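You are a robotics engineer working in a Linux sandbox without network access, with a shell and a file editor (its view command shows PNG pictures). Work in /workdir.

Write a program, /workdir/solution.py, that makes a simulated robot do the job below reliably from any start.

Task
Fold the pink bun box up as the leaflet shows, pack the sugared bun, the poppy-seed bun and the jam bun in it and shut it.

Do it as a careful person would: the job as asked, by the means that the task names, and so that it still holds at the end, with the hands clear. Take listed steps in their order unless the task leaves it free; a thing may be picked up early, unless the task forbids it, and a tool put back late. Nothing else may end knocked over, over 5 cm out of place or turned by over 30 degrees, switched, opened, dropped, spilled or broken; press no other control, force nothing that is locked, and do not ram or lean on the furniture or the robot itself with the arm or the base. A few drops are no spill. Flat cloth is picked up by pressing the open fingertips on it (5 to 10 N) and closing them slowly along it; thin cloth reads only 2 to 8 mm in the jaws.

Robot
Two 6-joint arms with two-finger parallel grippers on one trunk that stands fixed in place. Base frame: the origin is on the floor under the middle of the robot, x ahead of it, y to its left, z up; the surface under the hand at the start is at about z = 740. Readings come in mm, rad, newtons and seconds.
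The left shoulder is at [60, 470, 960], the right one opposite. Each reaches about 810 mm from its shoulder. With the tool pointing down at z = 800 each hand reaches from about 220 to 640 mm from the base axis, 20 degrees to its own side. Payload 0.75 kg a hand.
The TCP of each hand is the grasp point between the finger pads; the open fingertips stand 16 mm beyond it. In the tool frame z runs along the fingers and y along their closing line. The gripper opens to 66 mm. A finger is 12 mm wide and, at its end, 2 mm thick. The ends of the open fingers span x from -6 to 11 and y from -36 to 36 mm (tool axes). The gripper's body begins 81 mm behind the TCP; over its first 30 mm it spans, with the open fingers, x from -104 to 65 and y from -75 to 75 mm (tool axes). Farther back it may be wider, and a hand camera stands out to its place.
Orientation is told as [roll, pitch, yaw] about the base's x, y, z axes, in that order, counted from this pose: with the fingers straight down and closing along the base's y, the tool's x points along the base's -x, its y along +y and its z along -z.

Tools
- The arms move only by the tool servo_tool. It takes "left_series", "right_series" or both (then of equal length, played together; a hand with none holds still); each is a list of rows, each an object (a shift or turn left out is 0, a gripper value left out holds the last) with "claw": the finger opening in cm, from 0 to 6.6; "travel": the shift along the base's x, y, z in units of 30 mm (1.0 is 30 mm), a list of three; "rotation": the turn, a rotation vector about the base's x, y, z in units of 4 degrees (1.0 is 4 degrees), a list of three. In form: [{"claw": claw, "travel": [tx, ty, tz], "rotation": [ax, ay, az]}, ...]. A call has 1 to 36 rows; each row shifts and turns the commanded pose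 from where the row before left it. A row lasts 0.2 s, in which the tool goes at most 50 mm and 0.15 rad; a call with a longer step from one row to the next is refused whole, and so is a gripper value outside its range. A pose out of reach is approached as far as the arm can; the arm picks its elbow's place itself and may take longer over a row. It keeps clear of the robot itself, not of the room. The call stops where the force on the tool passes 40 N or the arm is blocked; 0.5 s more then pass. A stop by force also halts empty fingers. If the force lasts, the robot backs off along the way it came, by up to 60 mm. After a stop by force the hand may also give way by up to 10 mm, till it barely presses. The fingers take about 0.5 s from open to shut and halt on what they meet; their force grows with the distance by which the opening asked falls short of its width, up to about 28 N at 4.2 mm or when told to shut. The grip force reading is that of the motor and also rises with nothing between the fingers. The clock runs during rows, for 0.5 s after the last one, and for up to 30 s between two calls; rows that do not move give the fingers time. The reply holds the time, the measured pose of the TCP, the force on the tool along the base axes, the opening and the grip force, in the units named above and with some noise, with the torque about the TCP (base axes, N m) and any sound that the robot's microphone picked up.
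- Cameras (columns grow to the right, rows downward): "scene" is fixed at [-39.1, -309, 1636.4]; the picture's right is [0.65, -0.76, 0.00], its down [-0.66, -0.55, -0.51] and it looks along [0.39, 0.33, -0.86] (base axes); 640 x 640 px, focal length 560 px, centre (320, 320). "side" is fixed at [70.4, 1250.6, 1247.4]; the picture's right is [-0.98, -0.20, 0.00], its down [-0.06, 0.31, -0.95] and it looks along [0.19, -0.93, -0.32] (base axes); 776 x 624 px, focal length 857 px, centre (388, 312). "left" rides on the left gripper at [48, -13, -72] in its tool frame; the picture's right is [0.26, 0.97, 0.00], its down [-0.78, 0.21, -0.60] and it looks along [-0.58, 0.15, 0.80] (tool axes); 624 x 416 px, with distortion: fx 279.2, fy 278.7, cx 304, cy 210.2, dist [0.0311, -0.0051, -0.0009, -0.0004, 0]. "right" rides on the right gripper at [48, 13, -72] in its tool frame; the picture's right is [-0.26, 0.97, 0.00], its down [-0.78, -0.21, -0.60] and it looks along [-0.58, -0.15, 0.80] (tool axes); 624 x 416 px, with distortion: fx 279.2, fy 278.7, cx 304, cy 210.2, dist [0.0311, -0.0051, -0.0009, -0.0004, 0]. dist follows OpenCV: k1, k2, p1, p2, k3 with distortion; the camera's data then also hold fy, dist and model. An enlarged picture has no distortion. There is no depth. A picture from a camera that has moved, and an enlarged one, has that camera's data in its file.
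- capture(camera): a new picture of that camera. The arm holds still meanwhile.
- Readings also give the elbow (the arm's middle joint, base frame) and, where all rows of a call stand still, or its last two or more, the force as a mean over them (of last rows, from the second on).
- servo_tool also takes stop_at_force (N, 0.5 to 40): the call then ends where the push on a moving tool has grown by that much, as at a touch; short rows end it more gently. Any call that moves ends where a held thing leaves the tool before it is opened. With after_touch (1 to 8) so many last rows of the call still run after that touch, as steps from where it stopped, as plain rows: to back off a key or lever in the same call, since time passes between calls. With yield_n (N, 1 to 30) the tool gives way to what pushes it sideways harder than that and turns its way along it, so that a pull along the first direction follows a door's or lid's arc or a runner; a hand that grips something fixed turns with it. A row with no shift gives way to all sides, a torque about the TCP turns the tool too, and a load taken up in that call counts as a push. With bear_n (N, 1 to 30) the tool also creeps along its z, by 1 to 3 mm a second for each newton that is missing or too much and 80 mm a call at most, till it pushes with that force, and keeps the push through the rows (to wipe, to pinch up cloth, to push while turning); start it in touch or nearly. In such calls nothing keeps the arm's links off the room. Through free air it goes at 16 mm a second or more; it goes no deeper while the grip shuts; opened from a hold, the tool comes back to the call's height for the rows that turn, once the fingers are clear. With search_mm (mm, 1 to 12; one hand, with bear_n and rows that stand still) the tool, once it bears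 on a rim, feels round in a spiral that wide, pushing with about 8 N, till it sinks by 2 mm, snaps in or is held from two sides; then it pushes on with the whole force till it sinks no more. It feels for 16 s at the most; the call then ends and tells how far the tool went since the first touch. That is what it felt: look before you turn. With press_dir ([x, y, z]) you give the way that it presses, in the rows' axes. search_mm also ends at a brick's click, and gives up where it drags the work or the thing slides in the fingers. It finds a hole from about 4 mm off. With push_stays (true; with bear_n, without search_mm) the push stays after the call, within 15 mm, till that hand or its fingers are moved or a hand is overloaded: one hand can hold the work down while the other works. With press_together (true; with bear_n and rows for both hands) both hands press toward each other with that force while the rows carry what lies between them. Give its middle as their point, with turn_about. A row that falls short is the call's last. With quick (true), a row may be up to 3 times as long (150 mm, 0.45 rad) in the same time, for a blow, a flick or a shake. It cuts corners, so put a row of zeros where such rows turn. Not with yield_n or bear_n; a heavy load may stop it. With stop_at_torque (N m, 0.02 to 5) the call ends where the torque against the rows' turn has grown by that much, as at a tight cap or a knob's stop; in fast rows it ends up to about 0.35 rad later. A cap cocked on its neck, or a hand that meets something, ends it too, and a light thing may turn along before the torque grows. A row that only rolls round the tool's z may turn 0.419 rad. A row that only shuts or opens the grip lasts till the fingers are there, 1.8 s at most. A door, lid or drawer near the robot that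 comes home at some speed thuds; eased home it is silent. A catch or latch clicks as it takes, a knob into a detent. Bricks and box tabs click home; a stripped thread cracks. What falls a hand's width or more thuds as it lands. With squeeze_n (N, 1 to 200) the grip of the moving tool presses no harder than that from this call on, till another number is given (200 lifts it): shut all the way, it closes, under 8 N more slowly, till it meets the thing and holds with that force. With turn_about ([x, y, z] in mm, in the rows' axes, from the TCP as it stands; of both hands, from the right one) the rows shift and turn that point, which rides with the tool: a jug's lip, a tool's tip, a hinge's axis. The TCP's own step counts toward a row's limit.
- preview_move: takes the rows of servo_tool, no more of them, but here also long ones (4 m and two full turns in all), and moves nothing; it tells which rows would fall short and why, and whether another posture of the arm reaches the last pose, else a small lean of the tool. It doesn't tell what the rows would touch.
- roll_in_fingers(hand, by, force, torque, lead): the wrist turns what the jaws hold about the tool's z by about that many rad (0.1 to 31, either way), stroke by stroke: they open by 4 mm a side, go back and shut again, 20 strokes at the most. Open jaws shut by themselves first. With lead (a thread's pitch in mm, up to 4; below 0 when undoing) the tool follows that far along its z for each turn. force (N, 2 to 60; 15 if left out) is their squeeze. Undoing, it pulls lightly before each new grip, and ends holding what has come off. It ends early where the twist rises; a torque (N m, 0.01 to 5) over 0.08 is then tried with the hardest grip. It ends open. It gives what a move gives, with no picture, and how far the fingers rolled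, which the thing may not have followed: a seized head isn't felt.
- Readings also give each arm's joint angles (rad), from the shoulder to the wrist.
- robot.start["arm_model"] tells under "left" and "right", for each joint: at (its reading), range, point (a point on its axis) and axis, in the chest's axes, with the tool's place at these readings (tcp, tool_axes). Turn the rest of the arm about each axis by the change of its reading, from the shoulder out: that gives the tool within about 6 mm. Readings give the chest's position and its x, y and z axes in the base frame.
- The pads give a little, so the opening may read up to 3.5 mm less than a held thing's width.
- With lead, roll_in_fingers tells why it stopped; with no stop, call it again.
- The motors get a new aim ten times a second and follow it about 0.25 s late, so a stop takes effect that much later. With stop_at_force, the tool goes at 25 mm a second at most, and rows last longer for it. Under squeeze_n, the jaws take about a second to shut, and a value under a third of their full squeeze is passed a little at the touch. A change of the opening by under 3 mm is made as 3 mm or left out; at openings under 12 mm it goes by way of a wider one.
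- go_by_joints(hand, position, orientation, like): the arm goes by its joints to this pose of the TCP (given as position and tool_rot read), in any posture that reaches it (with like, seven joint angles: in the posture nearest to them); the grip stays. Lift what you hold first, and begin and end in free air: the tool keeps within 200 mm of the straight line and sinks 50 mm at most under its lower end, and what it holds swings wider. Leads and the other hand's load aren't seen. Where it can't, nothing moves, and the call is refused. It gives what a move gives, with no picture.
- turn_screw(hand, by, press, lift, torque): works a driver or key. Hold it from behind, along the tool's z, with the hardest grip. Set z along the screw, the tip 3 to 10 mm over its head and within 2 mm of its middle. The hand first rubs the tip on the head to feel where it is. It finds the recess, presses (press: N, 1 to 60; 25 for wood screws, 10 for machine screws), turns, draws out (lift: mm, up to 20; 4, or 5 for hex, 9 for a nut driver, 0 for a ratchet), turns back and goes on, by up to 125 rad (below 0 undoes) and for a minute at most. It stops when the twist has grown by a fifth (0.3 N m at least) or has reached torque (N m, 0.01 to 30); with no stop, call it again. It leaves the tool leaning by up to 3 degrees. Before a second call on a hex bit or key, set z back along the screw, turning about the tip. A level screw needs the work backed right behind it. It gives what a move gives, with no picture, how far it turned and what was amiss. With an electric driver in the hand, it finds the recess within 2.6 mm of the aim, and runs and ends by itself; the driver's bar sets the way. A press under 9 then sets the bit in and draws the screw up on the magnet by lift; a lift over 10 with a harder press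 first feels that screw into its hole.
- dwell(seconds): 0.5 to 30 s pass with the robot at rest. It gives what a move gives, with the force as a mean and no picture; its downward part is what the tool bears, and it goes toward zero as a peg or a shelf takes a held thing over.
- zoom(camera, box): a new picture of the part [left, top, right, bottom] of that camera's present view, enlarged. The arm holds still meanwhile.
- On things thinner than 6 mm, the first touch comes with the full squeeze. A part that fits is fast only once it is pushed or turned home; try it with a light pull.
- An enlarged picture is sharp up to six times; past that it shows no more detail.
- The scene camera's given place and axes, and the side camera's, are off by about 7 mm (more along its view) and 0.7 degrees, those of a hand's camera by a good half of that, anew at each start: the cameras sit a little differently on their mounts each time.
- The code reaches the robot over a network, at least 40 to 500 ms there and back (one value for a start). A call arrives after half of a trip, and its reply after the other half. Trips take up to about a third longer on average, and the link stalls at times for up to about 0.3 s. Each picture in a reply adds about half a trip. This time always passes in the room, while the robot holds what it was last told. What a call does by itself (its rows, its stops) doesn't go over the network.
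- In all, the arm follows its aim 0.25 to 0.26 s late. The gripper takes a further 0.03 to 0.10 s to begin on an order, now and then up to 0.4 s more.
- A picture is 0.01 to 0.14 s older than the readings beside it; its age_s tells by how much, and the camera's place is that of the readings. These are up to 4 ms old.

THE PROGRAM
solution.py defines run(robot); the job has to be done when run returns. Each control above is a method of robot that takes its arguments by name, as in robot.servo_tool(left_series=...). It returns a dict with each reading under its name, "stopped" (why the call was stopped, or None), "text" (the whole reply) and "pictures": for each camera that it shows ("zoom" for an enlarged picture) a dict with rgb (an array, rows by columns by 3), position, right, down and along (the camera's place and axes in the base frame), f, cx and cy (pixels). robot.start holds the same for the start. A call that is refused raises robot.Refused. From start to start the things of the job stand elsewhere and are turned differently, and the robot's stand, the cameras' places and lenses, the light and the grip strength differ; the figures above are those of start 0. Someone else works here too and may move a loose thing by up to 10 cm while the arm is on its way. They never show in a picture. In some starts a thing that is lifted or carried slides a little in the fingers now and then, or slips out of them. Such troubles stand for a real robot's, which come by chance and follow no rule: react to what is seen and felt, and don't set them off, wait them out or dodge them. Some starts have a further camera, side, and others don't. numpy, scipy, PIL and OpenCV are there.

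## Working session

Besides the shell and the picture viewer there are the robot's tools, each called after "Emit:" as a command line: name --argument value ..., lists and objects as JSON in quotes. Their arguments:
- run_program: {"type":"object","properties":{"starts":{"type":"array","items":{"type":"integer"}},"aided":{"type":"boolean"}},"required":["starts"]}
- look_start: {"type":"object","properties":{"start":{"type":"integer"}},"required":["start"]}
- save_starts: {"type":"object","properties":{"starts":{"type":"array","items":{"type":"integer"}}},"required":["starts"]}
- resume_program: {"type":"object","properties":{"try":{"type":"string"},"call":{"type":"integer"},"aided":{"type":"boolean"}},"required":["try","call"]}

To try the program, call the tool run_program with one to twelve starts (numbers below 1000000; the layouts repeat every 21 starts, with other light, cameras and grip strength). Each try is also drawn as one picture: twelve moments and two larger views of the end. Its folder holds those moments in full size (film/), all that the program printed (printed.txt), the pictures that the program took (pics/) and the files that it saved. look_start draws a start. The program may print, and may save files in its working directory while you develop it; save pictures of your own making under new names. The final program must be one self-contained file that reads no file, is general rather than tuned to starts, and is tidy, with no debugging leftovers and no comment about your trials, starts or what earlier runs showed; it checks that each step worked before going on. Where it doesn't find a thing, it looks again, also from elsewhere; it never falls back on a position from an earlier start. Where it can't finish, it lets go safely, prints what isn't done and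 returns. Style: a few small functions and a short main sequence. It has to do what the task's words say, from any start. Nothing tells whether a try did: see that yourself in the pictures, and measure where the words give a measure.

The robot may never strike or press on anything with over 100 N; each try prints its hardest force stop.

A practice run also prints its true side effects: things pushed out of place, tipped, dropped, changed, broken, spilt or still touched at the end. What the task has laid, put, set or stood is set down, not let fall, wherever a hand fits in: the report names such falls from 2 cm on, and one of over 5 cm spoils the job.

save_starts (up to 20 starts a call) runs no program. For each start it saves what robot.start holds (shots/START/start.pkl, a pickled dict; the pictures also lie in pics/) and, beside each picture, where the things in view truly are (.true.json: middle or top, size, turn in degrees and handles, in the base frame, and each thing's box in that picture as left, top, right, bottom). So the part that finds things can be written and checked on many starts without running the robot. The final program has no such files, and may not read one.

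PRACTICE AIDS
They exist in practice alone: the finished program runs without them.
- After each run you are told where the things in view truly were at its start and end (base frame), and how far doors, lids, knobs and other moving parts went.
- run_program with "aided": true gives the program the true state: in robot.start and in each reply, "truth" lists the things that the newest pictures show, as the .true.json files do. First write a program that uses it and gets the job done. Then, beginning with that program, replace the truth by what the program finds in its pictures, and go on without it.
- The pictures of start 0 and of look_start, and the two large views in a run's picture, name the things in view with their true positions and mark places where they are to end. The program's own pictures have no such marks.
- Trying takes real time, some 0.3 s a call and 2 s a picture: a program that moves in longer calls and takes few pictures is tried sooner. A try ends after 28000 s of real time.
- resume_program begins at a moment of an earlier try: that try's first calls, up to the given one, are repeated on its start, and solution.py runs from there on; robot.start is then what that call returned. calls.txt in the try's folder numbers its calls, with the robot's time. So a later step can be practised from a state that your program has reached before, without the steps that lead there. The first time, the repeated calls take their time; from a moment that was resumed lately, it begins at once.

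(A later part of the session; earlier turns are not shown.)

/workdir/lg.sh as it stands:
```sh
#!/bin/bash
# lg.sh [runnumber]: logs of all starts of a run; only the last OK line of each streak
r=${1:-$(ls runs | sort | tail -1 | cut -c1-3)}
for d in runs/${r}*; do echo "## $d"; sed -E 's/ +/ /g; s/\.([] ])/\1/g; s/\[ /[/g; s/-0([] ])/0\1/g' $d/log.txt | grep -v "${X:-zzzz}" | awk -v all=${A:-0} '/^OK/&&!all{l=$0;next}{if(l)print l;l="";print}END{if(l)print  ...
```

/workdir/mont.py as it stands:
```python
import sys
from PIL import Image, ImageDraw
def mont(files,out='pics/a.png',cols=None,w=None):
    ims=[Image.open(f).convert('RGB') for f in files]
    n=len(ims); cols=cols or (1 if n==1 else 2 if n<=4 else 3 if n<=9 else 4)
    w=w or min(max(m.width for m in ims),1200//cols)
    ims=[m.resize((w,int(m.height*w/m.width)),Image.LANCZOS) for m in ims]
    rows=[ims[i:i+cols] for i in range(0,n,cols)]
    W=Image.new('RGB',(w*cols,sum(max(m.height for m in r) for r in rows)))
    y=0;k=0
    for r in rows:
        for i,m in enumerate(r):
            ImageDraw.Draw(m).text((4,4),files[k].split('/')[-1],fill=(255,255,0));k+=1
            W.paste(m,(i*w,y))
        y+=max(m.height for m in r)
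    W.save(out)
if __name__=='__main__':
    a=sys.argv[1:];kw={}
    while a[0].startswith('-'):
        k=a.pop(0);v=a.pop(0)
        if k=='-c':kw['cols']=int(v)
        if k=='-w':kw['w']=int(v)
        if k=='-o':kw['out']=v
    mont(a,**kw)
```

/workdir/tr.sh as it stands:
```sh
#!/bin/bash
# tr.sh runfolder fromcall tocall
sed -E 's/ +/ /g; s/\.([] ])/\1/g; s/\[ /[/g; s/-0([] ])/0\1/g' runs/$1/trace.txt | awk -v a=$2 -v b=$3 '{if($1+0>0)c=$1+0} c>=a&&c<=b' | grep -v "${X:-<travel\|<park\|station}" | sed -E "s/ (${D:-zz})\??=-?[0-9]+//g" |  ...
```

Emit:
run_program --starts '[2,16,19,8]' --aided true

```text
start 2: the program ran to its end; ended at 518 s after 323 calls; force stops 1, the hardest at 40 N; side effects: none; picture: runs/085_start2/film.png
truly, at the start (base frame, mm): pink bun box middle [312.0, 71.0, 741.0], turned -63.0 degrees; sugared bun middle [445.0, -251.0, 762.0], turned 23.0 degrees; pink bun box inside top [316.0, 72.0, 742.0], turned -63.0 degrees; poppy-seed bun middle [478.0, -330.0, 762.0], turned 93.0 degrees; jam bun middle [511.0, -408.0, 762.0], turned 163.0 degrees; bun platter middle [478.0, -330.0, 745.0], turned -157.0 degrees; pink bun box front wall middle [237.0, 33.0, 741.0], turned to 0.0 degrees (shut 90.0, open 0.0); pink bun box back wall middle [388.0, 109.0, 741.0], turned to -0.0 degrees (shut 90.0, open 0.0); pink bun box right front ear middle [295.0, -80.0, 741.0], turned to -0.0 degrees (shut 90.0, open 0.0); pink bun box left front ear middle [181.0, 147.0, 741.0], turned to -0.0 degrees (shut 90.0, open 0.0); pink bun box right outer wall middle [374.0, -52.0, 741.0], turned to -0.0 degrees (shut 90.0, open 0.0); pink bun box left outer wall middle [251.0, 193.0, 741.0], turned to -0.0 degrees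 (shut 90.0, open 0.0); pink bun box right back ear middle [443.0, -6.0, 741.0], turned to 0.0 degrees (shut 90.0, open 0.0); pink bun box left back ear middle [329.0, 221.0, 741.0], turned to 0.0 degrees (shut 90.0, open 0.0); pink bun box right wall top middle [389.0, -82.0, 741.0], turned to 0.0 degrees (shut 90.0, open 0.0); pink bun box left wall top middle [236.0, 223.0, 741.0], turned to 0.0 degrees (shut 90.0, open 0.0)
truly, at the end (base frame, mm): pink bun box middle [357.0, 172.0, 741.0], turned -90.0 degrees; sugared bun middle [445.0, -251.0, 762.0], turned 23.0 degrees; pink bun box inside top [361.0, 172.0, 742.0], turned -90.0 degrees; poppy-seed bun middle [478.0, -330.0, 762.0], turned 93.0 degrees; jam bun middle [511.0, -408.0, 762.0], turned 163.0 degrees; checked towel middle [320.0, 467.0, 758.0], its own corners [[290.0, 543.0, 741.0], [415.0, 493.0, 741.0], [453.0, 396.0, 741.0], [214.0, 450.0, 742.0]], 25% lying open; pink bun box left inner wall middle [357.0, 375.0, 743.0], turned to 1.0 degrees (shut 90.0, open 0.0); pink bun box left front ear middle [275.0, 298.0, 747.0], turned to 0.5 degrees (shut 90.0, open 0.0); pink bun box left wall top middle [357.0, 342.0, 742.0], turned to 1.0 degrees (shut 90.0, open 0.0); pink bun box left outer wall middle [357.0, 309.0, 741.0], turned to 0.4 degrees (shut 90.0, open 0.0); pink bun box left back ear middle [440.0, 297.0, 750.0], turned to 21.1 degrees (shut 90.0, open 0.0); pink bun box front wall middle [274.0, 171.0, 747.0], turned to 10.8 degrees (shut 90.0, open 0.0); bun platter middle [478.0, -330.0, 745.0], turned -157.0 degrees; kefir jar lid middle [370.0, -632.0, 747.0], turned 90.0 degrees; pink bun box left lid wing middle [526.0, 293.0, 741.0], turned to 0.9 degrees (shut 90.0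, open 0.0); pink bun box back wall middle [442.0, 172.0, 741.0], turned to -0.1 degrees (shut 90.0, open 0.0)
truly, parts that move: pink bun box front wall turns from 90 (shut) to 0 (open) degrees: 0 at the start, 0 to 29.3 on the way, 10.8 at the end; pink bun box back wall turns from 90 (shut) to 0 (open) degrees: -0 at the start, -0.1 to 0.4 on the way, -0.1 at the end; pink bun box right front ear turns from 90 (shut) to 0 (open) degrees: -0 at the start, -0 to 0.3 on the way, 0.3 at the end; pink bun box left front ear turns from 90 (shut) to 0 (open) degrees: -0 at the start, -0 to 0.9 on the way, 0.5 at the end; pink bun box right outer wall turns from 90 (shut) to 0 (open) degrees: -0 at the start, -0.1 to 0.2 on the way, 0.1 at the end; pink bun box left outer wall turns from 90 (shut) to 0 (open) degrees: -0 at the start, -0.1 to 0.5 on the way, 0.4 at the end; pink bun box right back ear turns from 90 (shut) to 0 (open) degrees: 0 at the start, 0 to 5.5 on the way, 4.7 at the end; pink bun box left back ear turns from 90 (shut) to 0 (open) degrees: 0 at the start, 0 to 45.1 on the way, 21.1 at the end

start 16: the program ran to its end; ended at 85 s after 92 calls; force stops 0; side effects: none; picture: runs/085_start16/film.png
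truly, at the start (base frame, mm): pink bun box middle [273.0, 157.0, 741.0], turned -74.0 degrees; sugared bun middle [449.0, -291.0, 762.0], turned 157.0 degrees; pink bun box inside top [277.0, 158.0, 742.0], turned -74.0 degrees; poppy-seed bun middle [483.0, -213.0, 762.0], turned -133.0 degrees; jam bun middle [517.0, -135.0, 762.0], turned -63.0 degrees; bun platter middle [483.0, -213.0, 745.0], turned -23.0 degrees; pink bun box right back ear middle [387.0, 57.0, 741.0], turned to 0.0 degrees (shut 90.0, open 0.0); pink bun box back wall middle [355.0, 179.0, 741.0], turned to -0.0 degrees (shut 90.0, open 0.0); pink bun box right outer wall middle [310.0, 25.0, 741.0], turned to -0.0 degrees (shut 90.0, open 0.0); pink bun box right wall top middle [319.0, -7.0, 741.0], turned to 0.0 degrees (shut 90.0, open 0.0); pink bun box right lid wing middle [468.0, 86.0, 741.0], turned to 0.0 degrees (shut 90.0, open 0.0); pink bun box lid middle [435.0, 202.0, 741.0], turned to -0.0 degrees (shut 90.0, open 0.0); pink bun box right inner wall middle [328.0, -39.0, 741.0], turned to 0.0 degrees (shut 90.0, open 0.0); pink bun box right front ear middle [227.0, 12.0, 741.0], turned to -0.0 degrees (shut 90.0, open 0.0); pink bun box front wall middle [192.0, 134.0, 741.0], turned to 0.0 degrees (shut 90.0, open 0.0); pink bun box left back ear middle [319.0, 301.0, 741.0], turned to 0.0 degrees (shut 90.0, open 0.0)
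truly, at the end (base frame, mm): pink bun box middle [273.0, 157.0, 741.0], turned -74.0 degrees; sugared bun middle [449.0, -291.0, 762.0], turned 157.0 degrees; pink bun box inside top [277.0, 158.0, 742.0], turned -74.0 degrees; poppy-seed bun middle [483.0, -213.0, 762.0], turned -133.0 degrees; jam bun middle [517.0, -135.0, 762.0], turned -63.0 degrees; pink bun box left inner wall middle [219.0, 352.0, 741.0], turned to 0.0 degrees (shut 90.0, open 0.0); pink bun box left wall top middle [227.0, 321.0, 741.0], turned to 0.0 degrees (shut 90.0, open 0.0); pink bun box left back ear middle [319.0, 301.0, 741.0], turned to 0.0 degrees (shut 90.0, open 0.0); pink bun box left outer wall middle [236.0, 289.0, 741.0], turned to -0.0 degrees (shut 90.0, open 0.0); kefir jar lid middle [370.0, -532.0, 747.0], turned 90.0 degrees; checked towel middle [319.0, 572.0, 760.0], its own corners [[289.0, 641.0, 741.0], [413.0, 591.0, 741.0], [435.0, 497.0, 741.0], [216.0, 552.0, 742.0]], 22% lying open; pink bun box left lid wing middle [403.0, 318.0, 741.0], turned to 0.0 degrees (shut 90.0, open 0.0); pink bun box left front ear middle [159.0, 257.0, 741.0], turned to -0.0 degrees (shut 90.0, open 0.0); kefir jar lid middle [452.0, -532.0, 747.0], turned 90.0 degrees; kefir jar lid middle [370.0, -610.0, 747.0], turned 90.0 degrees; pink bun box back wall middle [355.0, 179.0, 741.0], turned to -0.0 degrees (shut 90.0, open 0.0)
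truly, parts that move: pink bun box right back ear turns from 90 (shut) to 0 (open) degrees: 0 at the start, 0 to 0 on the way, 0 at the end; pink bun box back wall turns from 90 (shut) to 0 (open) degrees: -0 at the start, -0 to -0 on the way, -0 at the end; pink bun box right outer wall turns from 90 (shut) to 0 (open) degrees: -0 at the start, -0 to -0 on the way, -0 at the end; pink bun box right wall top turns from 90 (shut) to 0 (open) degrees: 0 at the start, 0 to 0 on the way, 0 at the end; pink bun box right lid wing turns from 90 (shut) to 0 (open) degrees: 0 at the start, 0 to 0 on the way, 0 at the end; pink bun box lid turns from 90 (shut) to 0 (open) degrees: -0 at the start, -0 to -0 on the way, -0 at the end; pink bun box right inner wall turns from 90 (shut) to 0 (open) degrees: 0 at the start, 0 to 0 on the way, 0 at the end; pink bun box right front ear turns from 90 (shut) to 0 (open) degrees: -0 at the start, -0 to -0 on the way, -0 at the end

start 19: the program ran to its end; ended at 264 s after 185 calls; force stops 0; side effects: none; picture: runs/085_start19/film.png
truly, at the start (base frame, mm): pink bun box middle [432.0, 194.0, 741.0], turned -78.0 degrees; sugared bun middle [607.0, -232.0, 762.0], turned 172.0 degrees; pink bun box inside top [436.0, 195.0, 742.0], turned -78.0 degrees; poppy-seed bun middle [619.0, -148.0, 762.0], turned -118.0 degrees; jam bun middle [631.0, -64.0, 762.0], turned -48.0 degrees; kefir jar lid middle [520.0, -638.0, 747.0], turned 90.0 degrees; pink bun box front wall middle [349.0, 176.0, 741.0], turned to 0.0 degrees (shut 90.0, open 0.0); kefir maker middle [550.0, -810.0, 767.0], turned -90.0 degrees; pink bun box right front ear middle [377.0, 52.0, 741.0], turned to -0.0 degrees (shut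 90.0, open 0.0); kefir jar lid middle [520.0, -560.0, 747.0], turned 90.0 degrees; pink bun box left front ear middle [324.0, 301.0, 741.0], turned to -0.0 degrees (shut 90.0, open 0.0); kefir jar lid middle [602.0, -638.0, 747.0], turned 90.0 degrees; pink bun box right outer wall middle [461.0, 60.0, 741.0], turned to -0.0 degrees (shut 90.0, open 0.0); kefir jar lid middle [520.0, -482.0, 747.0], turned 90.0 degrees; pink bun box right wall top middle [468.0, 27.0, 741.0], turned to 0.0 degrees (shut 90.0, open 0.0); pink bun box left outer wall middle [403.0, 328.0, 741.0], turned to -0.0 degrees (shut 90.0, open 0.0)
truly, at the end (base frame, mm): pink bun box middle [378.0, 188.0, 741.0], turned -87.0 degrees; sugared bun middle [607.0, -232.0, 762.0], turned 172.0 degrees; pink bun box inside top [382.0, 188.0, 742.0], turned -87.0 degrees; poppy-seed bun middle [619.0, -148.0, 762.0], turned -118.0 degrees; jam bun middle [631.0, -64.0, 762.0], turned -48.0 degrees; pink bun box left inner wall middle [367.0, 390.0, 749.0], turned to 15.3 degrees (shut 90.0, open 0.0); pink bun box left front ear middle [288.0, 310.0, 741.0], turned to 0.0 degrees (shut 90.0, open 0.0); pink bun box left wall top middle [369.0, 358.0, 741.0], turned to -0.6 degrees (shut 90.0, open 0.0); pink bun box left outer wall middle [371.0, 325.0, 741.0], turned to 0.0 degrees (shut 90.0, open 0.0); pink bun box left back ear middle [454.0, 318.0, 748.0], turned to 17.4 degrees (shut 90.0, open 0.0); pink bun box front wall middle [294.0, 184.0, 741.0], turned to 0.1 degrees (shut 90.0, open 0.0); kefir jar lid middle [520.0, -482.0, 747.0], turned 90.0 degrees; checked towel middle [469.0, 622.0, 760.0], its own corners [[439.0, 691.0, 741.0], [563.0, 641.0, 741.0], [585.0, 547.0, 741.0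], [366.0, 602.0, 742.0]], 22% lying open; pink bun box left lid wing middle [540.0, 317.0, 741.0], turned to 0.3 degrees (shut 90.0, open 0.0); pink bun box back wall middle [462.0, 192.0, 741.0], turned to -0.0 degrees (shut 90.0, open 0.0); kefir jar lid middle [520.0, -560.0, 747.0], turned 90.0 degrees
truly, parts that move: pink bun box front wall turns from 90 (shut) to 0 (open) degrees: 0 at the start, 0 to 0.1 on the way, 0.1 at the end; pink bun box right front ear turns from 90 (shut) to 0 (open) degrees: -0 at the start, -0 to -0 on the way, -0 at the end; pink bun box left front ear turns from 90 (shut) to 0 (open) degrees: -0 at the start, -0 to -0 on the way, 0 at the end; pink bun box right outer wall turns from 90 (shut) to 0 (open) degrees: -0 at the start, -0 to -0 on the way, 0 at the end; pink bun box right wall top turns from 90 (shut) to 0 (open) degrees: 0 at the start, 0 to 0.3 on the way, 0.3 at the end; pink bun box left outer wall turns from 90 (shut) to 0 (open) degrees: -0 at the start, -0.1 to 0.1 on the way, 0 at the end; pink bun box left wall top turns from 90 (shut) to 0 (open) degrees: 0 at the start, -1.8 to 1.1 on the way, -0.6 at the end; pink bun box left inner wall turns from 90 (shut) to 0 (open) degrees: 0 at the start, -0.1 to 36.6 on the way, 15.3 at the end

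start 8: the program ran to its end; ended at 353 s after 192 calls; force stops 1, the hardest at 40 N; side effects: none; picture: runs/085_start8/film.png
truly, at the start (base frame, mm): pink bun box middle [264.0, 301.0, 741.0], turned -71.0 degrees; sugared bun middle [503.0, -137.0, 762.0], turned -79.0 degrees; pink bun box inside top [268.0, 302.0, 742.0], turned -71.0 degrees; poppy-seed bun middle [419.0, -153.0, 762.0], turned -9.0 degrees; jam bun middle [336.0, -170.0, 762.0], turned 61.0 degrees; bun platter middle [419.0, -153.0, 745.0], turned 101.0 degrees; pink bun box right inner wall middle [332.0, 109.0, 741.0], turned to 0.0 degrees (shut 90.0, open 0.0); pink bun box right wall top middle [321.0, 140.0, 741.0], turned to 0.0 degrees (shut 90.0, open 0.0); pink bun box right back ear middle [385.0, 208.0, 741.0], turned to 0.0 degrees (shut 90.0, open 0.0); pink bun box right outer wall middle [310.0, 171.0, 741.0], turned to -0.0 degrees (shut 90.0, open 0.0); pink bun box back wall middle [344.0, 329.0, 741.0], turned to -0.0 degrees (shut 90.0, open 0.0); pink bun box right front ear middle [228.0, 154.0, 741.0], turned to -0.0 degrees (shut 90.0, open 0.0); pink bun box right lid wing middle [464.0, 243.0, 741.0], turned to 0.0 degrees (shut 90.0, open 0.0); pink bun box lid middle [423.0, 356.0, 741.0], turned to -0.0 degrees (shut 90.0, open 0.0); pink bun box front wall middle [185.0, 273.0, 741.0], turned to 0.0 degrees (shut 90.0, open 0.0); pink bun box tuck flap middle [499.0, 383.0, 741.0], turned to -0.0 degrees (shut 90.0, open 0.0)
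truly, at the end (base frame, mm): pink bun box middle [350.0, 200.0, 741.0], turned -89.0 degrees; sugared bun middle [503.0, -137.0, 762.0], turned -79.0 degrees; pink bun box inside top [354.0, 200.0, 742.0], turned -89.0 degrees; poppy-seed bun middle [419.0, -153.0, 762.0], turned -9.0 degrees; jam bun middle [336.0, -170.0, 762.0], turned 61.0 degrees; pink bun box left inner wall middle [349.0, 402.0, 750.0], turned to 16.2 degrees (shut 90.0, open 0.0); pink bun box left front ear middle [267.0, 326.0, 746.0], turned to 0.4 degrees (shut 90.0, open 0.0); pink bun box left wall top middle [349.0, 370.0, 741.0], turned to 0.2 degrees (shut 90.0, open 0.0); kefir jar lid middle [370.0, -432.0, 747.0], turned 90.0 degrees; pink bun box left outer wall middle [349.0, 337.0, 741.0], turned to 0.1 degrees (shut 90.0, open 0.0); kefir jar lid middle [370.0, -510.0, 747.0], turned 90.0 degrees; pink bun box left back ear middle [432.0, 326.0, 748.0], turned to 17.5 degrees (shut 90.0, open 0.0); kefir jar lid middle [452.0, -432.0, 747.0], turned 90.0 degrees; pink bun box front wall middle [267.0, 199.0, 747.0], turned to 10.5 degrees (shut 90.0, open 0.0); kefir jar lid middle [452.0, -510.0, 747.0], turned 90.0 degrees; kefir jar lid middle [370.0, -588.0, 747.0], turned 90.0 degrees
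truly, parts that move: pink bun box right inner wall turns from 90 (shut) to 0 (open) degrees: 0 at the start, -1.2 to 36.3 on the way, 15.6 at the end; pink bun box right wall top turns from 90 (shut) to 0 (open) degrees: 0 at the start, -0.4 to 2.6 on the way, -0.4 at the end; pink bun box right back ear turns from 90 (shut) to 0 (open) degrees: 0 at the start, 0 to 44 on the way, 20.5 at the end; pink bun box right outer wall turns from 90 (shut) to 0 (open) degrees: -0 at the start, -0.3 to 0.3 on the way, 0.1 at the end; pink bun box back wall turns from 90 (shut) to 0 (open) degrees: -0 at the start, -0.1 to 0.1 on the way, -0.1 at the end; pink bun box right front ear turns from 90 (shut) to 0 (open) degrees: -0 at the start, -0 to 0.1 on the way, 0.1 at the end; pink bun box right lid wing turns from 90 (shut) to 0 (open) degrees: 0 at the start, 0 to 0.5 on the way, 0.5 at the end; pink bun box lid turns from 90 (shut) to 0 (open) degrees: -0 at the start, -0 to 0.2 on the way, 0 at the end
```

```bash
cd /workdir && A=1 ./lg.sh | head -90; python3 mont.py runs/085_start2/v*towel* runs/085_start16/v0[12]* runs/085_start19/v*trouble* runs/085_start8/v*trouble*
```

```text
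## runs/085_start16
 search<survey [256 162 10] err[-17 5 -6] 
 9 look<survey right False 0 / 116 err[-6 4 -6] 
 9 look<survey scene False 187 / 393 err[-6 4 -6] 
 27 look<look<look_around<survey right False 5 / 233 err[-5 1 -1] 
 31 look<look<look_around<survey right False 6 / 282 err[-5 1 -1] 
 35 look<look<look_around<survey right False 2 / 189 err[-5 1 -1] 
 39 look<look<look_around<survey right False 1 / 210 err[-5 1 -1] 
 43 look<look<look_around<survey right False 8 / 205 err[-5 1 -1] 
 TROUBLE 43 look_around<survey the right hand does not see the blank | [273 157 741] 16 t0 
 TROUBLE 56 survey the hand cameras do not show the fingers | [273 157 741] 16 t0 
 TROUBLE 71 survey the hand cameras do not show the fingers | [273 157 741] 16 t0 
 TROUBLE 86 survey the hand cameras do not show the fingers | [273 157 741] 16 t0 
FAILED 0 find the blank and the buns
## runs/085_start19
 search<survey [436 198 12] err[4 4 0] 
OK 0 survey c=33 t=42 [432 194 741] 12 t0 | err[-4 0 0] [368 185 0] [345 50 0]
 42 look<locate<approach<drag right False 89 / 162 err[-4 0 0] 
 72 look<locate<approach<drag right False 72 / 184 err[-5 0 0] 
 TROUBLE 143 travel<approach<pinch_up the left hand cannot reach its work | [378 188 741] 3 t0 lbe=17 li?=15 rbe=6
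 TROUBLE 162 joints_for<rows<move a pose is beyond the left arm's joints | [378 188 741] 3 t0 lbe?=17 li?=15 rbe=6
 TROUBLE 174 travel<approach<pinch_up the left hand cannot reach its work | [378 188 741] 3 t0 lbe=17 li=15 rbe?=6
 TROUBLE 183 travel<approach<pinch_up the left hand cannot reach its work | [378 188 741] 3 t0 lbe=17 li=15 rbe?=6
FAILED 1 lift the edges of the flaps
## runs/085_start2
 search<survey [324 70 26] err[12 -1 -1] 
OK 0 survey c=36 t=47 [312 71 741] 27 t0 | err[0 1 0] [347 185 0] [345 50 0]
 104 look<locate<pinch_up<lift_edges left False 27 / 76 err[-1 23 -1] 
 TROUBLE 143 pinch_up<lift_edges the left inner does not come up | [344 116 741] 4 t0 
 207 look<locate<approach<pinch_up left False 60 / 103 err[1 5 0] 
 STOP 320.6 stopped in row 6 (left hand): the force on the tool passed its limit at 40 N (the readings are from after the stop); the commanded
 TROUBLE 210 move<pinch_up<lift_edges stopped in row 6 (left hand): the force on the tool passed its limit at 40 N (the readings are from after the stop); the commanded pose is now the mea |
 232 look<locate<approach<drag right False 50 / 85 err[0 6 1] lt+27 li+44
 TEXT 437.7 left hand out of reach, approached as far as the arm can: row 1 (row 1: the arm can't take that pose from this posture; short by 0.0 mm and 0.052 rad)
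 TEXT 476.2 left hand out of reach, approached as far as the arm can: row 1 (row 1: the arm can't take that pose from this posture; short by 0.0 mm and 0.087 rad)
OK 1 lift_edges c=321 t=517 [357 172 741] 0 t0 front=11 lbe=21 rbe?=5 ri?=16 | err[1 5 1] lt+24 li+45
## runs/085_start8
 search<survey [232 286 18] err[-32 -15 -1] 
 7 look<survey right False 18 / 18 err[0 -3 -3] 
OK 0 survey c=32 t=45 [264 301 741] 19 t0 | err[-1 0 1] [347 185 0] [336 66 0]
 TEXT 218.5 left hand out of reach, approached as far as the arm can: row 1 (row 1: the arm can't take that pose from this posture; short by 0.0 mm and 0.052 rad)
 TEXT 253.9 left hand out of reach, approached as far as the arm can: row 1 (row 1: the arm can't take that pose from this posture; short by 0.0 mm and 0.07 rad)
 STOP 314.1 stopped in row 1 (left hand): the force on the tool passed its limit at 40 N (the readings are from after the stop); the commanded
OK 1 lift_edges c=190 t=352 [350 200 741] 1 t0 front=10 lbe=18 li=16 rbe?=20 ri?=16 | err[2 -2 0] Traceback (most recent call last):
  File "/workdir/mont.py", line 24, in <module>
    mont(a,**kw)
    ~~~~^^^^^^^^
  File "/workdir/mont.py", line 4, in mont
    ims=[Image.open(f).convert('RGB') for f in files]
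         ~~~~~~~~~~^^^
    fp = builtins.open(filename, "rb")
FileNotFoundError: [Errno 2] No such file or directory: 'runs/085_start8/v*trouble*'
```

View /workdir/pics/a.png

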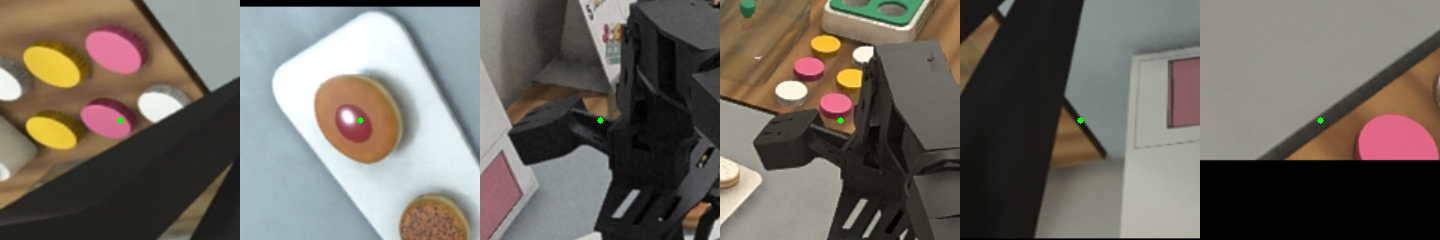

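```bash
cd /workdir && ls runs/085_start2/v* runs/085_start16/v*; python3 mont.py runs/085_start2/v*towel* runs/085_start2/v01* runs/085_start16/v0[123]* runs/085_start16/pics/$(ls runs/085_start16/pics | grep right.png | tail -1)  runs/085_start19/v0[12]*; ./tr.sh 085_start8 105 190 | head -70
```

```text
runs/085_start16/v01_9right.png
runs/085_start16/v02_9scene.png
runs/085_start16/v03_27right.png
runs/085_start16/v04_31right.png
runs/085_start16/v05_35right.png
runs/085_start16/v06_39right.png
runs/085_start16/v07_43right.png
runs/085_start16/v08_trouble.png
runs/085_start16/v09_trouble.png
runs/085_start16/v10_trouble.png
runs/085_start16/v11_towel.png
runs/085_start2/v01_104left.png
runs/085_start2/v02_trouble.png
runs/085_start2/v03_207left.png
runs/085_start2/v04_trouble.png
runs/085_start2/v05_232right.png
runs/085_start2/v06_towel.png
 105 grip<pinch_up<lift_edges l tip[80 118 1] off[1 0 0] F[0 1 18] w61.4 | [345 187 741] 1 t0 li=16
 106 pinch_up<lift_edges l tip[80 118 3] off[1 0 0] F[-1 2 16] w61.1 | [345 187 741] 1 t0 lbe=5 li=16
 107 pinch_up<lift_edges l tip[80 111 17] off[1 0 -5] F[1 1 15] w50.2 | [345 187 741] 1 t0 lbe=18 li=16
 109 grip<pinch_up<lift_edges l tip[81 115 21] off[2 4 -1] F[0 3 19] w63.7 | [346 185 741] 1 t0 lbe=18 li=16
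 110 pinch_up<lift_edges l tip[80 123 54] off[1 0 0] F[0 0 -1] w66.0 | [345 185 741] 2 t0 lbe=18 li=16
 111 look<locate<pinch_up<lift_edges left True 127 / 127 err[1 -1 0] 
 112 travel<approach<pinch_up l tip[80 127 54] off[1 1 0] F[0 0 0] w66.0 | [345 185 741] 2 t0 lbe=18 li=16
 116 look<locate<approach<pinch_up left True 125 / 127 err[2 -2 0] 
 117 settle<pinch_up<lift_edges l tip[79 -123 7] off[0 0 0] F[0 1 0] w66.0 | [345 185 741] 2 t0 lbe?=18 li?=16
 118 pinch_up<lift_edges l tip[79 -119 1] off[0 -1 0] F[0 -2 18] w66.0 | [345 186 741] 2 t0 lbe?=18 li?=16
 119 grip<pinch_up<lift_edges l tip[79 -119 1] off[0 -1 0] F[-2 1 18] w65.7 | [345 186 741] 2 t0 lbe?=18 li?=16
 120 pinch_up<lift_edges l tip[79 -119 3] off[0 -1 0] F[-2 -1 18] w65.3 | [345 186 741] 2 t0 lbe?=18 li?=16 rbe=6
 121 pinch_up<lift_edges l tip[77 -111 18] off[-2 0 -4] F[0 -2 15] w51.8 | [344 193 741] 1 t0 lbe=18 li?=16 rbe=44
 TEXT 218.5 left hand out of reach, approached as far as the arm can: row 1 (row 1: the arm can't take that pose from this posture; short by 0.0 mm and 0.052 rad)
 123 grip<pinch_up<lift_edges l tip[77 -115 23] off[-2 -4 1] F[0 -1 3] w65.3 | [345 197 741] 1 t0 lbe?=18 li?=16 rbe=20
 124 pinch_up<lift_edges l tip[79 -125 58] off[0 -2 4] F[-5 7 1] w66.0 | [345 196 741] 1 t0 lbe?=18 li?=16 rbe=20
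 125 look<locate<pinch_up<lift_edges left True 133 / 134 err[3 -4 0] 
 126 travel<approach<pinch_up l tip[79 -133 56] off[-1 -2 2] F[-6 6 0] w66.0 | [345 196 741] 1 t0 lbe?=18 li?=16 rbe=20
 130 look<locate<approach<pinch_up left True 131 / 132 err[2 -4 0] 
 131 settle<pinch_up<lift_edges l tip[1 -202 8] off[1 0 1] F[-2 2 0] w66.0 | [345 196 741] 1 t0 lbe?=18 li?=16 rbe=20
 132 settle<pinch_up<lift_edges l tip[1 -203 8] off[1 -1 1] F[0 -2 0] w66.0 | [345 196 741] 1 t0 lbe?=18 li?=16 rbe=20
 133 settle<pinch_up<lift_edges l tip[0 -201 7] off[0 1 0] F[-4 7 0] w66.0 | [345 196 741] 1 t0 lbe?=18 li?=16 rbe=20
 134 settle<pinch_up<lift_edges l tip[0 -202 7] off[0 0 0] F[-4 6 -1] w66.0 | [345 196 741] 1 t0 lbe?=18 li?=16 rbe=20
 135 pinch_up<lift_edges l tip[0 -197 0] off[0 0 0] F[-3 4 19] w66.0 | [345 197 741] 1 t0 lbe?=18 li?=16 rbe=20
 136 grip<pinch_up<lift_edges l tip[0 -197 0] off[0 0 0] F[-2 3 19] w65.7 | [345 197 741] 1 t0 lbe?=18 li?=16 rbe=20
 137 pinch_up<lift_edges l tip[0 -196 3] off[0 1 0] F[0 2 18] w65.3 | [345 197 741] 1 t0 lbe?=18 li?=16 rbe=20 rt=3 ri=2
 138 pinch_up<lift_edges l tip[-1 -190 19] off[-1 1 -1] F[0 -2 17] w56.8 | [347 200 741] 0 t0 lbe?=18 li?=16 rbe=20 ri=36
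 TEXT 253.9 left hand out of reach, approached as far as the arm can: row 1 (row 1: the arm can't take that pose from this posture; short by 0.0 mm and 0.07 rad)
 140 grip<pinch_up<lift_edges l tip[-1 -192 22] off[-1 -1 1] F[-1 0 2] w65.3 | [347 202 741] 0 t0 lbe?=18 li?=16 rbe=20 ri=16
 141 pinch_up<lift_edges l tip[-1 -204 59] off[-1 -2 5] F[-2 2 1] w65.7 | [346 198 741] 1 t0 lbe?=18 li?=16 rbe=20 ri=16
 142 look<locate<pinch_up<lift_edges left True 160 / 163 err[1 -4 0] 
 143 travel<approach<pinch_up l tip[1 -205 56] off[1 -1 1] F[-2 5 0] w65.7 | [346 198 741] 1 t0 lbe?=18 li?=16 rbe=20 ri=16
 146 look<locate<approach<pinch_up left True 93 / 99 err[2 -4 0] 
 147 settle<pinch_up<lift_edges l tip[-85 21 7] off[1 -1 0] F[1 0 0] w65.7 | [346 198 741] 1 t0 lbe=18 li=16 rbe=20 ri?=16
 148 settle<pinch_up<lift_edges l tip[-85 21 7] off[0 -1 0] F[0 0 0] w65.7 | [346 198 741] 1 t0 lbe=18 li=16 rbe=20 ri?=16
 149 settle<pinch_up<lift_edges l tip[-85 23 7] off[1 1 0] F[1 -1 -2] w65.7 | [346 198 741] 1 t0 lbe=18 li=16 rbe=20 ri?=16
 150 settle<pinch_up<lift_edges l tip[-85 21 7] off[0 -1 0] F[-2 -1 0] w65.7 | [346 198 741] 1 t0 lbe=18 li=16 rbe=20 ri?=16
 151 pinch_up<lift_edges l tip[-83 22 1] off[-2 0 0] F[-4 2 20] w65.3 | [348 198 741] 1 t0 lbe=18 li=16 rbe=20 ri?=16
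 152 grip<pinch_up<lift_edges l tip[-82 22 1] off[-1 0 0] F[-1 0 15] w61.1 | [348 198 741] 1 t0 lbe=18 li=16 rbe=20 ri?=16
 153 pinch_up<lift_edges l tip[-79 22 3] off[2 0 -1] F[2 -1 14] w53.1 | [347 198 741] 1 t0 lbe=18 li=16 rbe=20 ri?=16
 154 grip<pinch_up<lift_edges l tip[-82 22 3] off[-1 0 0] F[0 -1 15] w65.7 | [350 198 741] 1 t0 lbe=18 li=16 rbe=20 ri?=16
 155 pinch_up<lift_edges l tip[-86 22 54] off[0 0 0] F[0 0 -1] w66.0 | [348 200 741] 1 t0 lbe=18 li=16 rbe=20 ri?=16
 156 look<locate<pinch_up<lift_edges left True 94 / 95 err[1 -2 0] 
 157 travel<approach<pinch_up l tip[-85 16 55] off[1 -1 0] F[2 -2 -2] w66.0 | [348 200 741] 1 t0 lbe=18 li=16 rbe=20 ri?=16
 163 look<locate<approach<pinch_up left True 98 / 99 err[1 -2 0] 
 164 settle<pinch_up<lift_edges l tip[-86 21 7] off[0 -1 0] F[0 0 -1] w66.0 | [348 200 741] 1 t0 lbe=18 li=16 rbe=20 ri?=16
 165 settle<pinch_up<lift_edges l tip[-86 23 8] off[0 1 0] F[0 -1 -1] w66.0 | [348 200 741] 1 t0 lbe=18 li=16 rbe=20 ri?=16
 166 pinch_up<lift_edges l tip[-82 22 1] off[-2 0 1] F[-3 2 23] w65.3 | [349 200 741] 1 t0 lbe=18 li=16 rbe=20 ri?=16
 167 grip<pinch_up<lift_edges l tip[-81 23 1] off[0 1 1] F[-2 1 22] w62.4 | [349 200 741] 1 t0 lbe=18 li=16 rbe=20 ri?=16
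 168 pinch_up<lift_edges l tip[-81 22 3] off[0 0 -1] F[-1 -1 15] w62.4 | [349 200 741] 1 t0 front=4 lbe=18 li=16 rbe=20 ri?=16
 169 pinch_up<lift_edges l tip[-74 22 13] off[3 0 -4] F[2 -4 10] w51.5 | [348 200 741] 1 t0 lbe=18 li=16 rbe=20 ri?=16
 STOP 314.1 stopped in row 1 (left hand): the force on the tool passed its limit at 40 N (the readings are from after the stop); the commanded
 171 grip<pinch_up<lift_edges l tip[-78 22 17] off[-1 0 -1] F[1 -3 14] w59.4 | [349 200 741] 1 t0 lbe=18 li=16 rbe=20 ri?=16
 172 pinch_up<lift_edges l tip[-83 14 64] off[3 -8 9] F[1 -1 -1] w66.0 | [349 200 741] 1 t0 lbe=18 li=16 rbe=20 ri?=16
 173 look<locate<pinch_up<lift_edges left True 99 / 99 err[2 -2 0] 
 174 travel<approach<pinch_up l tip[-84 17 63] off[3 -5 9] F[1 0 -1] w66.0 | [349 200 741] 1 t0 lbe=18 li=16 rbe=20 ri?=16
 178 look<locate<approach<pinch_up left True 99 / 99 err[2 -2 0] 
 179 settle<pinch_up<lift_edges l tip[-85 21 8] off[0 -1 1] F[0 -1 0] w66.0 | [349 200 741] 1 t0 lbe=18 li=16 rbe=20 ri?=16
 180 settle<pinch_up<lift_edges l tip[-85 22 7] off[1 0 0] F[1 -1 -1] w66.0 | [349 200 741] 1 t0 lbe=18 li=16 rbe=20 ri?=16
 181 pinch_up<lift_edges l tip[-84 23 1] off[-3 1 -1] F[-2 0 18] w65.3 | [349 199 741] 1 t0 lbe=18 li=16 rbe=20 ri?=16
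 182 grip<pinch_up<lift_edges l tip[-83 23 1] off[-2 1 0] F[-3 1 16] w62.0 | [349 199 741] 1 t0 lbe=18 li=16 rbe=20 ri?=16
 183 pinch_up<lift_edges l tip[-82 23 3] off[-1 1 0] F[-3 -1 18] w61.7 | [349 199 741] 1 t0 front=5 lbe=18 li=16 rbe=20 ri?=16
 184 pinch_up<lift_edges l tip[-80 23 16] off[-3 1 -2] F[-5 1 20] w59.1 | [349 199 741] 1 t0 front=30 lbe=18 li=16 rbe=20 ri?=16
 186 grip<pinch_up<lift_edges l tip[-80 22 17] off[-4 0 -1] F[-4 -1 19] w64.0 | [350 199 741] 1 t0 front=10 lbe=18 li=16 rbe=20 ri?=16
 187 pinch_up<lift_edges l tip[-85 21 55] off[1 -1 0] F[1 -1 -1] w66.0 | [350 200 741] 1 t0 front=10 lbe=18 li=16 rbe=20 ri?=16
 188 look<locate<pinch_up<lift_edges left True 96 / 96 err[2 -2 0] 
OK 1 lift_edges c=190 t=352 [350 200 741] 1 t0 front=10 lbe=18 li=16 rbe?=20 ri?=16 | err[2 -2 0] 
```

View /workdir/pics/a.png

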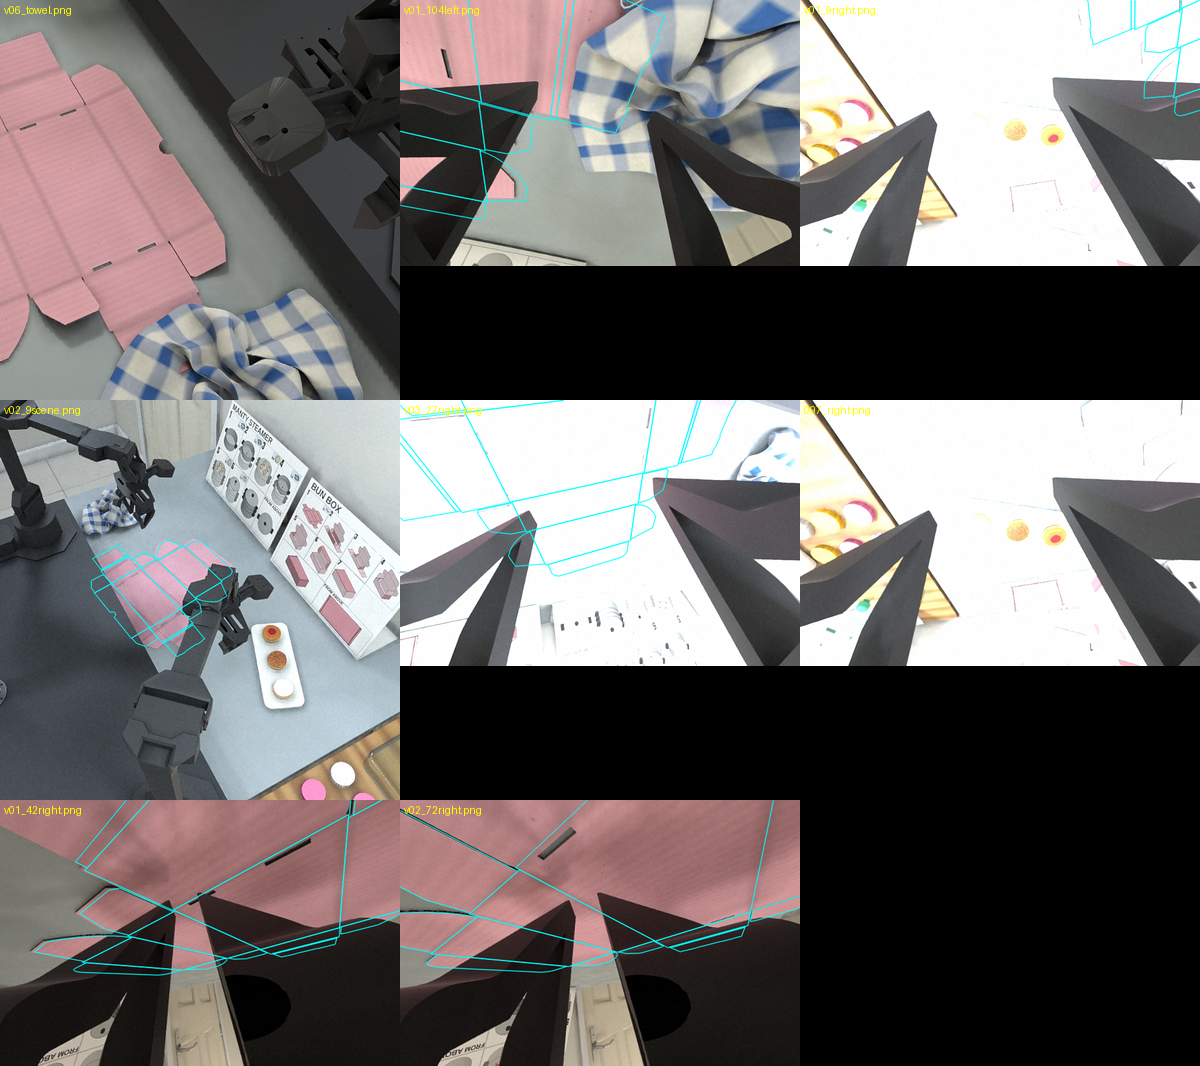

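Emit:
save_starts --starts '[21,22,23,24,25,26,27,28,29,30,31,32,33,34,35,36,37,38,39,40]'

```text
shots/21: start.pkl, pics/000_scene.true.json, pics/000_right.true.json, pics/000_left.true.json, pics/000_side.true.json
shots/22: start.pkl, pics/000_scene.true.json, pics/000_right.true.json, pics/000_left.true.json, pics/000_side.true.json
shots/23: start.pkl, pics/000_scene.true.json, pics/000_right.true.json, pics/000_left.true.json, pics/000_side.true.json
shots/24: start.pkl, pics/000_scene.true.json, pics/000_right.true.json, pics/000_left.true.json, pics/000_side.true.json
shots/25: start.pkl, pics/000_scene.true.json, pics/000_right.true.json, pics/000_left.true.json, pics/000_side.true.json
shots/26: start.pkl, pics/000_scene.true.json, pics/000_right.true.json, pics/000_left.true.json, pics/000_side.true.json
shots/27: start.pkl, pics/000_scene.true.json, pics/000_right.true.json, pics/000_left.true.json, pics/000_side.true.json
shots/28: start.pkl, pics/000_scene.true.json, pics/000_right.true.json, pics/000_left.true.json, pics/000_side.true.json
shots/29: start.pkl, pics/000_scene.true.json, pics/000_right.true.json, pics/000_left.true.json, pics/000_side.true.json
shots/30: start.pkl, pics/000_scene.true.json, pics/000_right.true.json, pics/000_left.true.json, pics/000_side.true.json
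shots/31: start.pkl, pics/000_scene.true.json, pics/000_right.true.json, pics/000_left.true.json, pics/000_side.true.json
shots/32: start.pkl, pics/000_scene.true.json, pics/000_right.true.json, pics/000_left.true.json, pics/000_side.true.json
shots/33: start.pkl, pics/000_scene.true.json, pics/000_right.true.json, pics/000_left.true.json, pics/000_side.true.json
shots/34: start.pkl, pics/000_scene.true.json, pics/000_right.true.json, pics/000_left.true.json, pics/000_side.true.json
shots/35: start.pkl, pics/000_scene.true.json, pics/000_right.true.json, pics/000_left.true.json, pics/000_side.true.json
shots/36: start.pkl, pics/000_scene.true.json, pics/000_right.true.json, pics/000_left.true.json, pics/000_side.true.json
shots/37: start.pkl, pics/000_scene.true.json, pics/000_right.true.json, pics/000_left.true.json, pics/000_side.true.json
shots/38: start.pkl, pics/000_scene.true.json, pics/000_right.true.json, pics/000_left.true.json, pics/000_side.true.json
shots/39: start.pkl, pics/000_scene.true.json, pics/000_right.true.json, pics/000_left.true.json, pics/000_side.true.json
shots/40: start.pkl, pics/000_scene.true.json, pics/000_right.true.json, pics/000_left.true.json, pics/000_side.true.json
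```

Emit:
save_starts --starts '[41,42,43,44,45,46,47,48,49,50,51,52,53,54,55,56,57,58,79,100]'

```text
shots/41: start.pkl, pics/000_scene.true.json, pics/000_right.true.json, pics/000_left.true.json, pics/000_side.true.json
shots/42: start.pkl, pics/000_scene.true.json, pics/000_right.true.json, pics/000_left.true.json, pics/000_side.true.json
shots/43: start.pkl, pics/000_scene.true.json, pics/000_right.true.json, pics/000_left.true.json, pics/000_side.true.json
shots/44: start.pkl, pics/000_scene.true.json, pics/000_right.true.json, pics/000_left.true.json, pics/000_side.true.json
shots/45: start.pkl, pics/000_scene.true.json, pics/000_right.true.json, pics/000_left.true.json, pics/000_side.true.json
shots/46: start.pkl, pics/000_scene.true.json, pics/000_right.true.json, pics/000_left.true.json, pics/000_side.true.json
shots/47: start.pkl, pics/000_scene.true.json, pics/000_right.true.json, pics/000_left.true.json, pics/000_side.true.json
shots/48: start.pkl, pics/000_scene.true.json, pics/000_right.true.json, pics/000_left.true.json, pics/000_side.true.json
shots/49: start.pkl, pics/000_scene.true.json, pics/000_right.true.json, pics/000_left.true.json, pics/000_side.true.json
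shots/50: start.pkl, pics/000_scene.true.json, pics/000_right.true.json, pics/000_left.true.json, pics/000_side.true.json
shots/51: start.pkl, pics/000_scene.true.json, pics/000_right.true.json, pics/000_left.true.json, pics/000_side.true.json
shots/52: start.pkl, pics/000_scene.true.json, pics/000_right.true.json, pics/000_left.true.json, pics/000_side.true.json
shots/53: start.pkl, pics/000_scene.true.json, pics/000_right.true.json, pics/000_left.true.json, pics/000_side.true.json
shots/54: start.pkl, pics/000_scene.true.json, pics/000_right.true.json, pics/000_left.true.json, pics/000_side.true.json
shots/55: start.pkl, pics/000_scene.true.json, pics/000_right.true.json, pics/000_left.true.json, pics/000_side.true.json
shots/56: start.pkl, pics/000_scene.true.json, pics/000_right.true.json, pics/000_left.true.json, pics/000_side.true.json
shots/57: start.pkl, pics/000_scene.true.json, pics/000_right.true.json, pics/000_left.true.json, pics/000_side.true.json
shots/58: start.pkl, pics/000_scene.true.json, pics/000_right.true.json, pics/000_left.true.json, pics/000_side.true.json
shots/79: start.pkl, pics/000_scene.true.json, pics/000_right.true.json, pics/000_left.true.json, pics/000_side.true.json
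shots/100: start.pkl, pics/000_scene.true.json, pics/000_right.true.json, pics/000_left.true.json, pics/000_side.true.json
```

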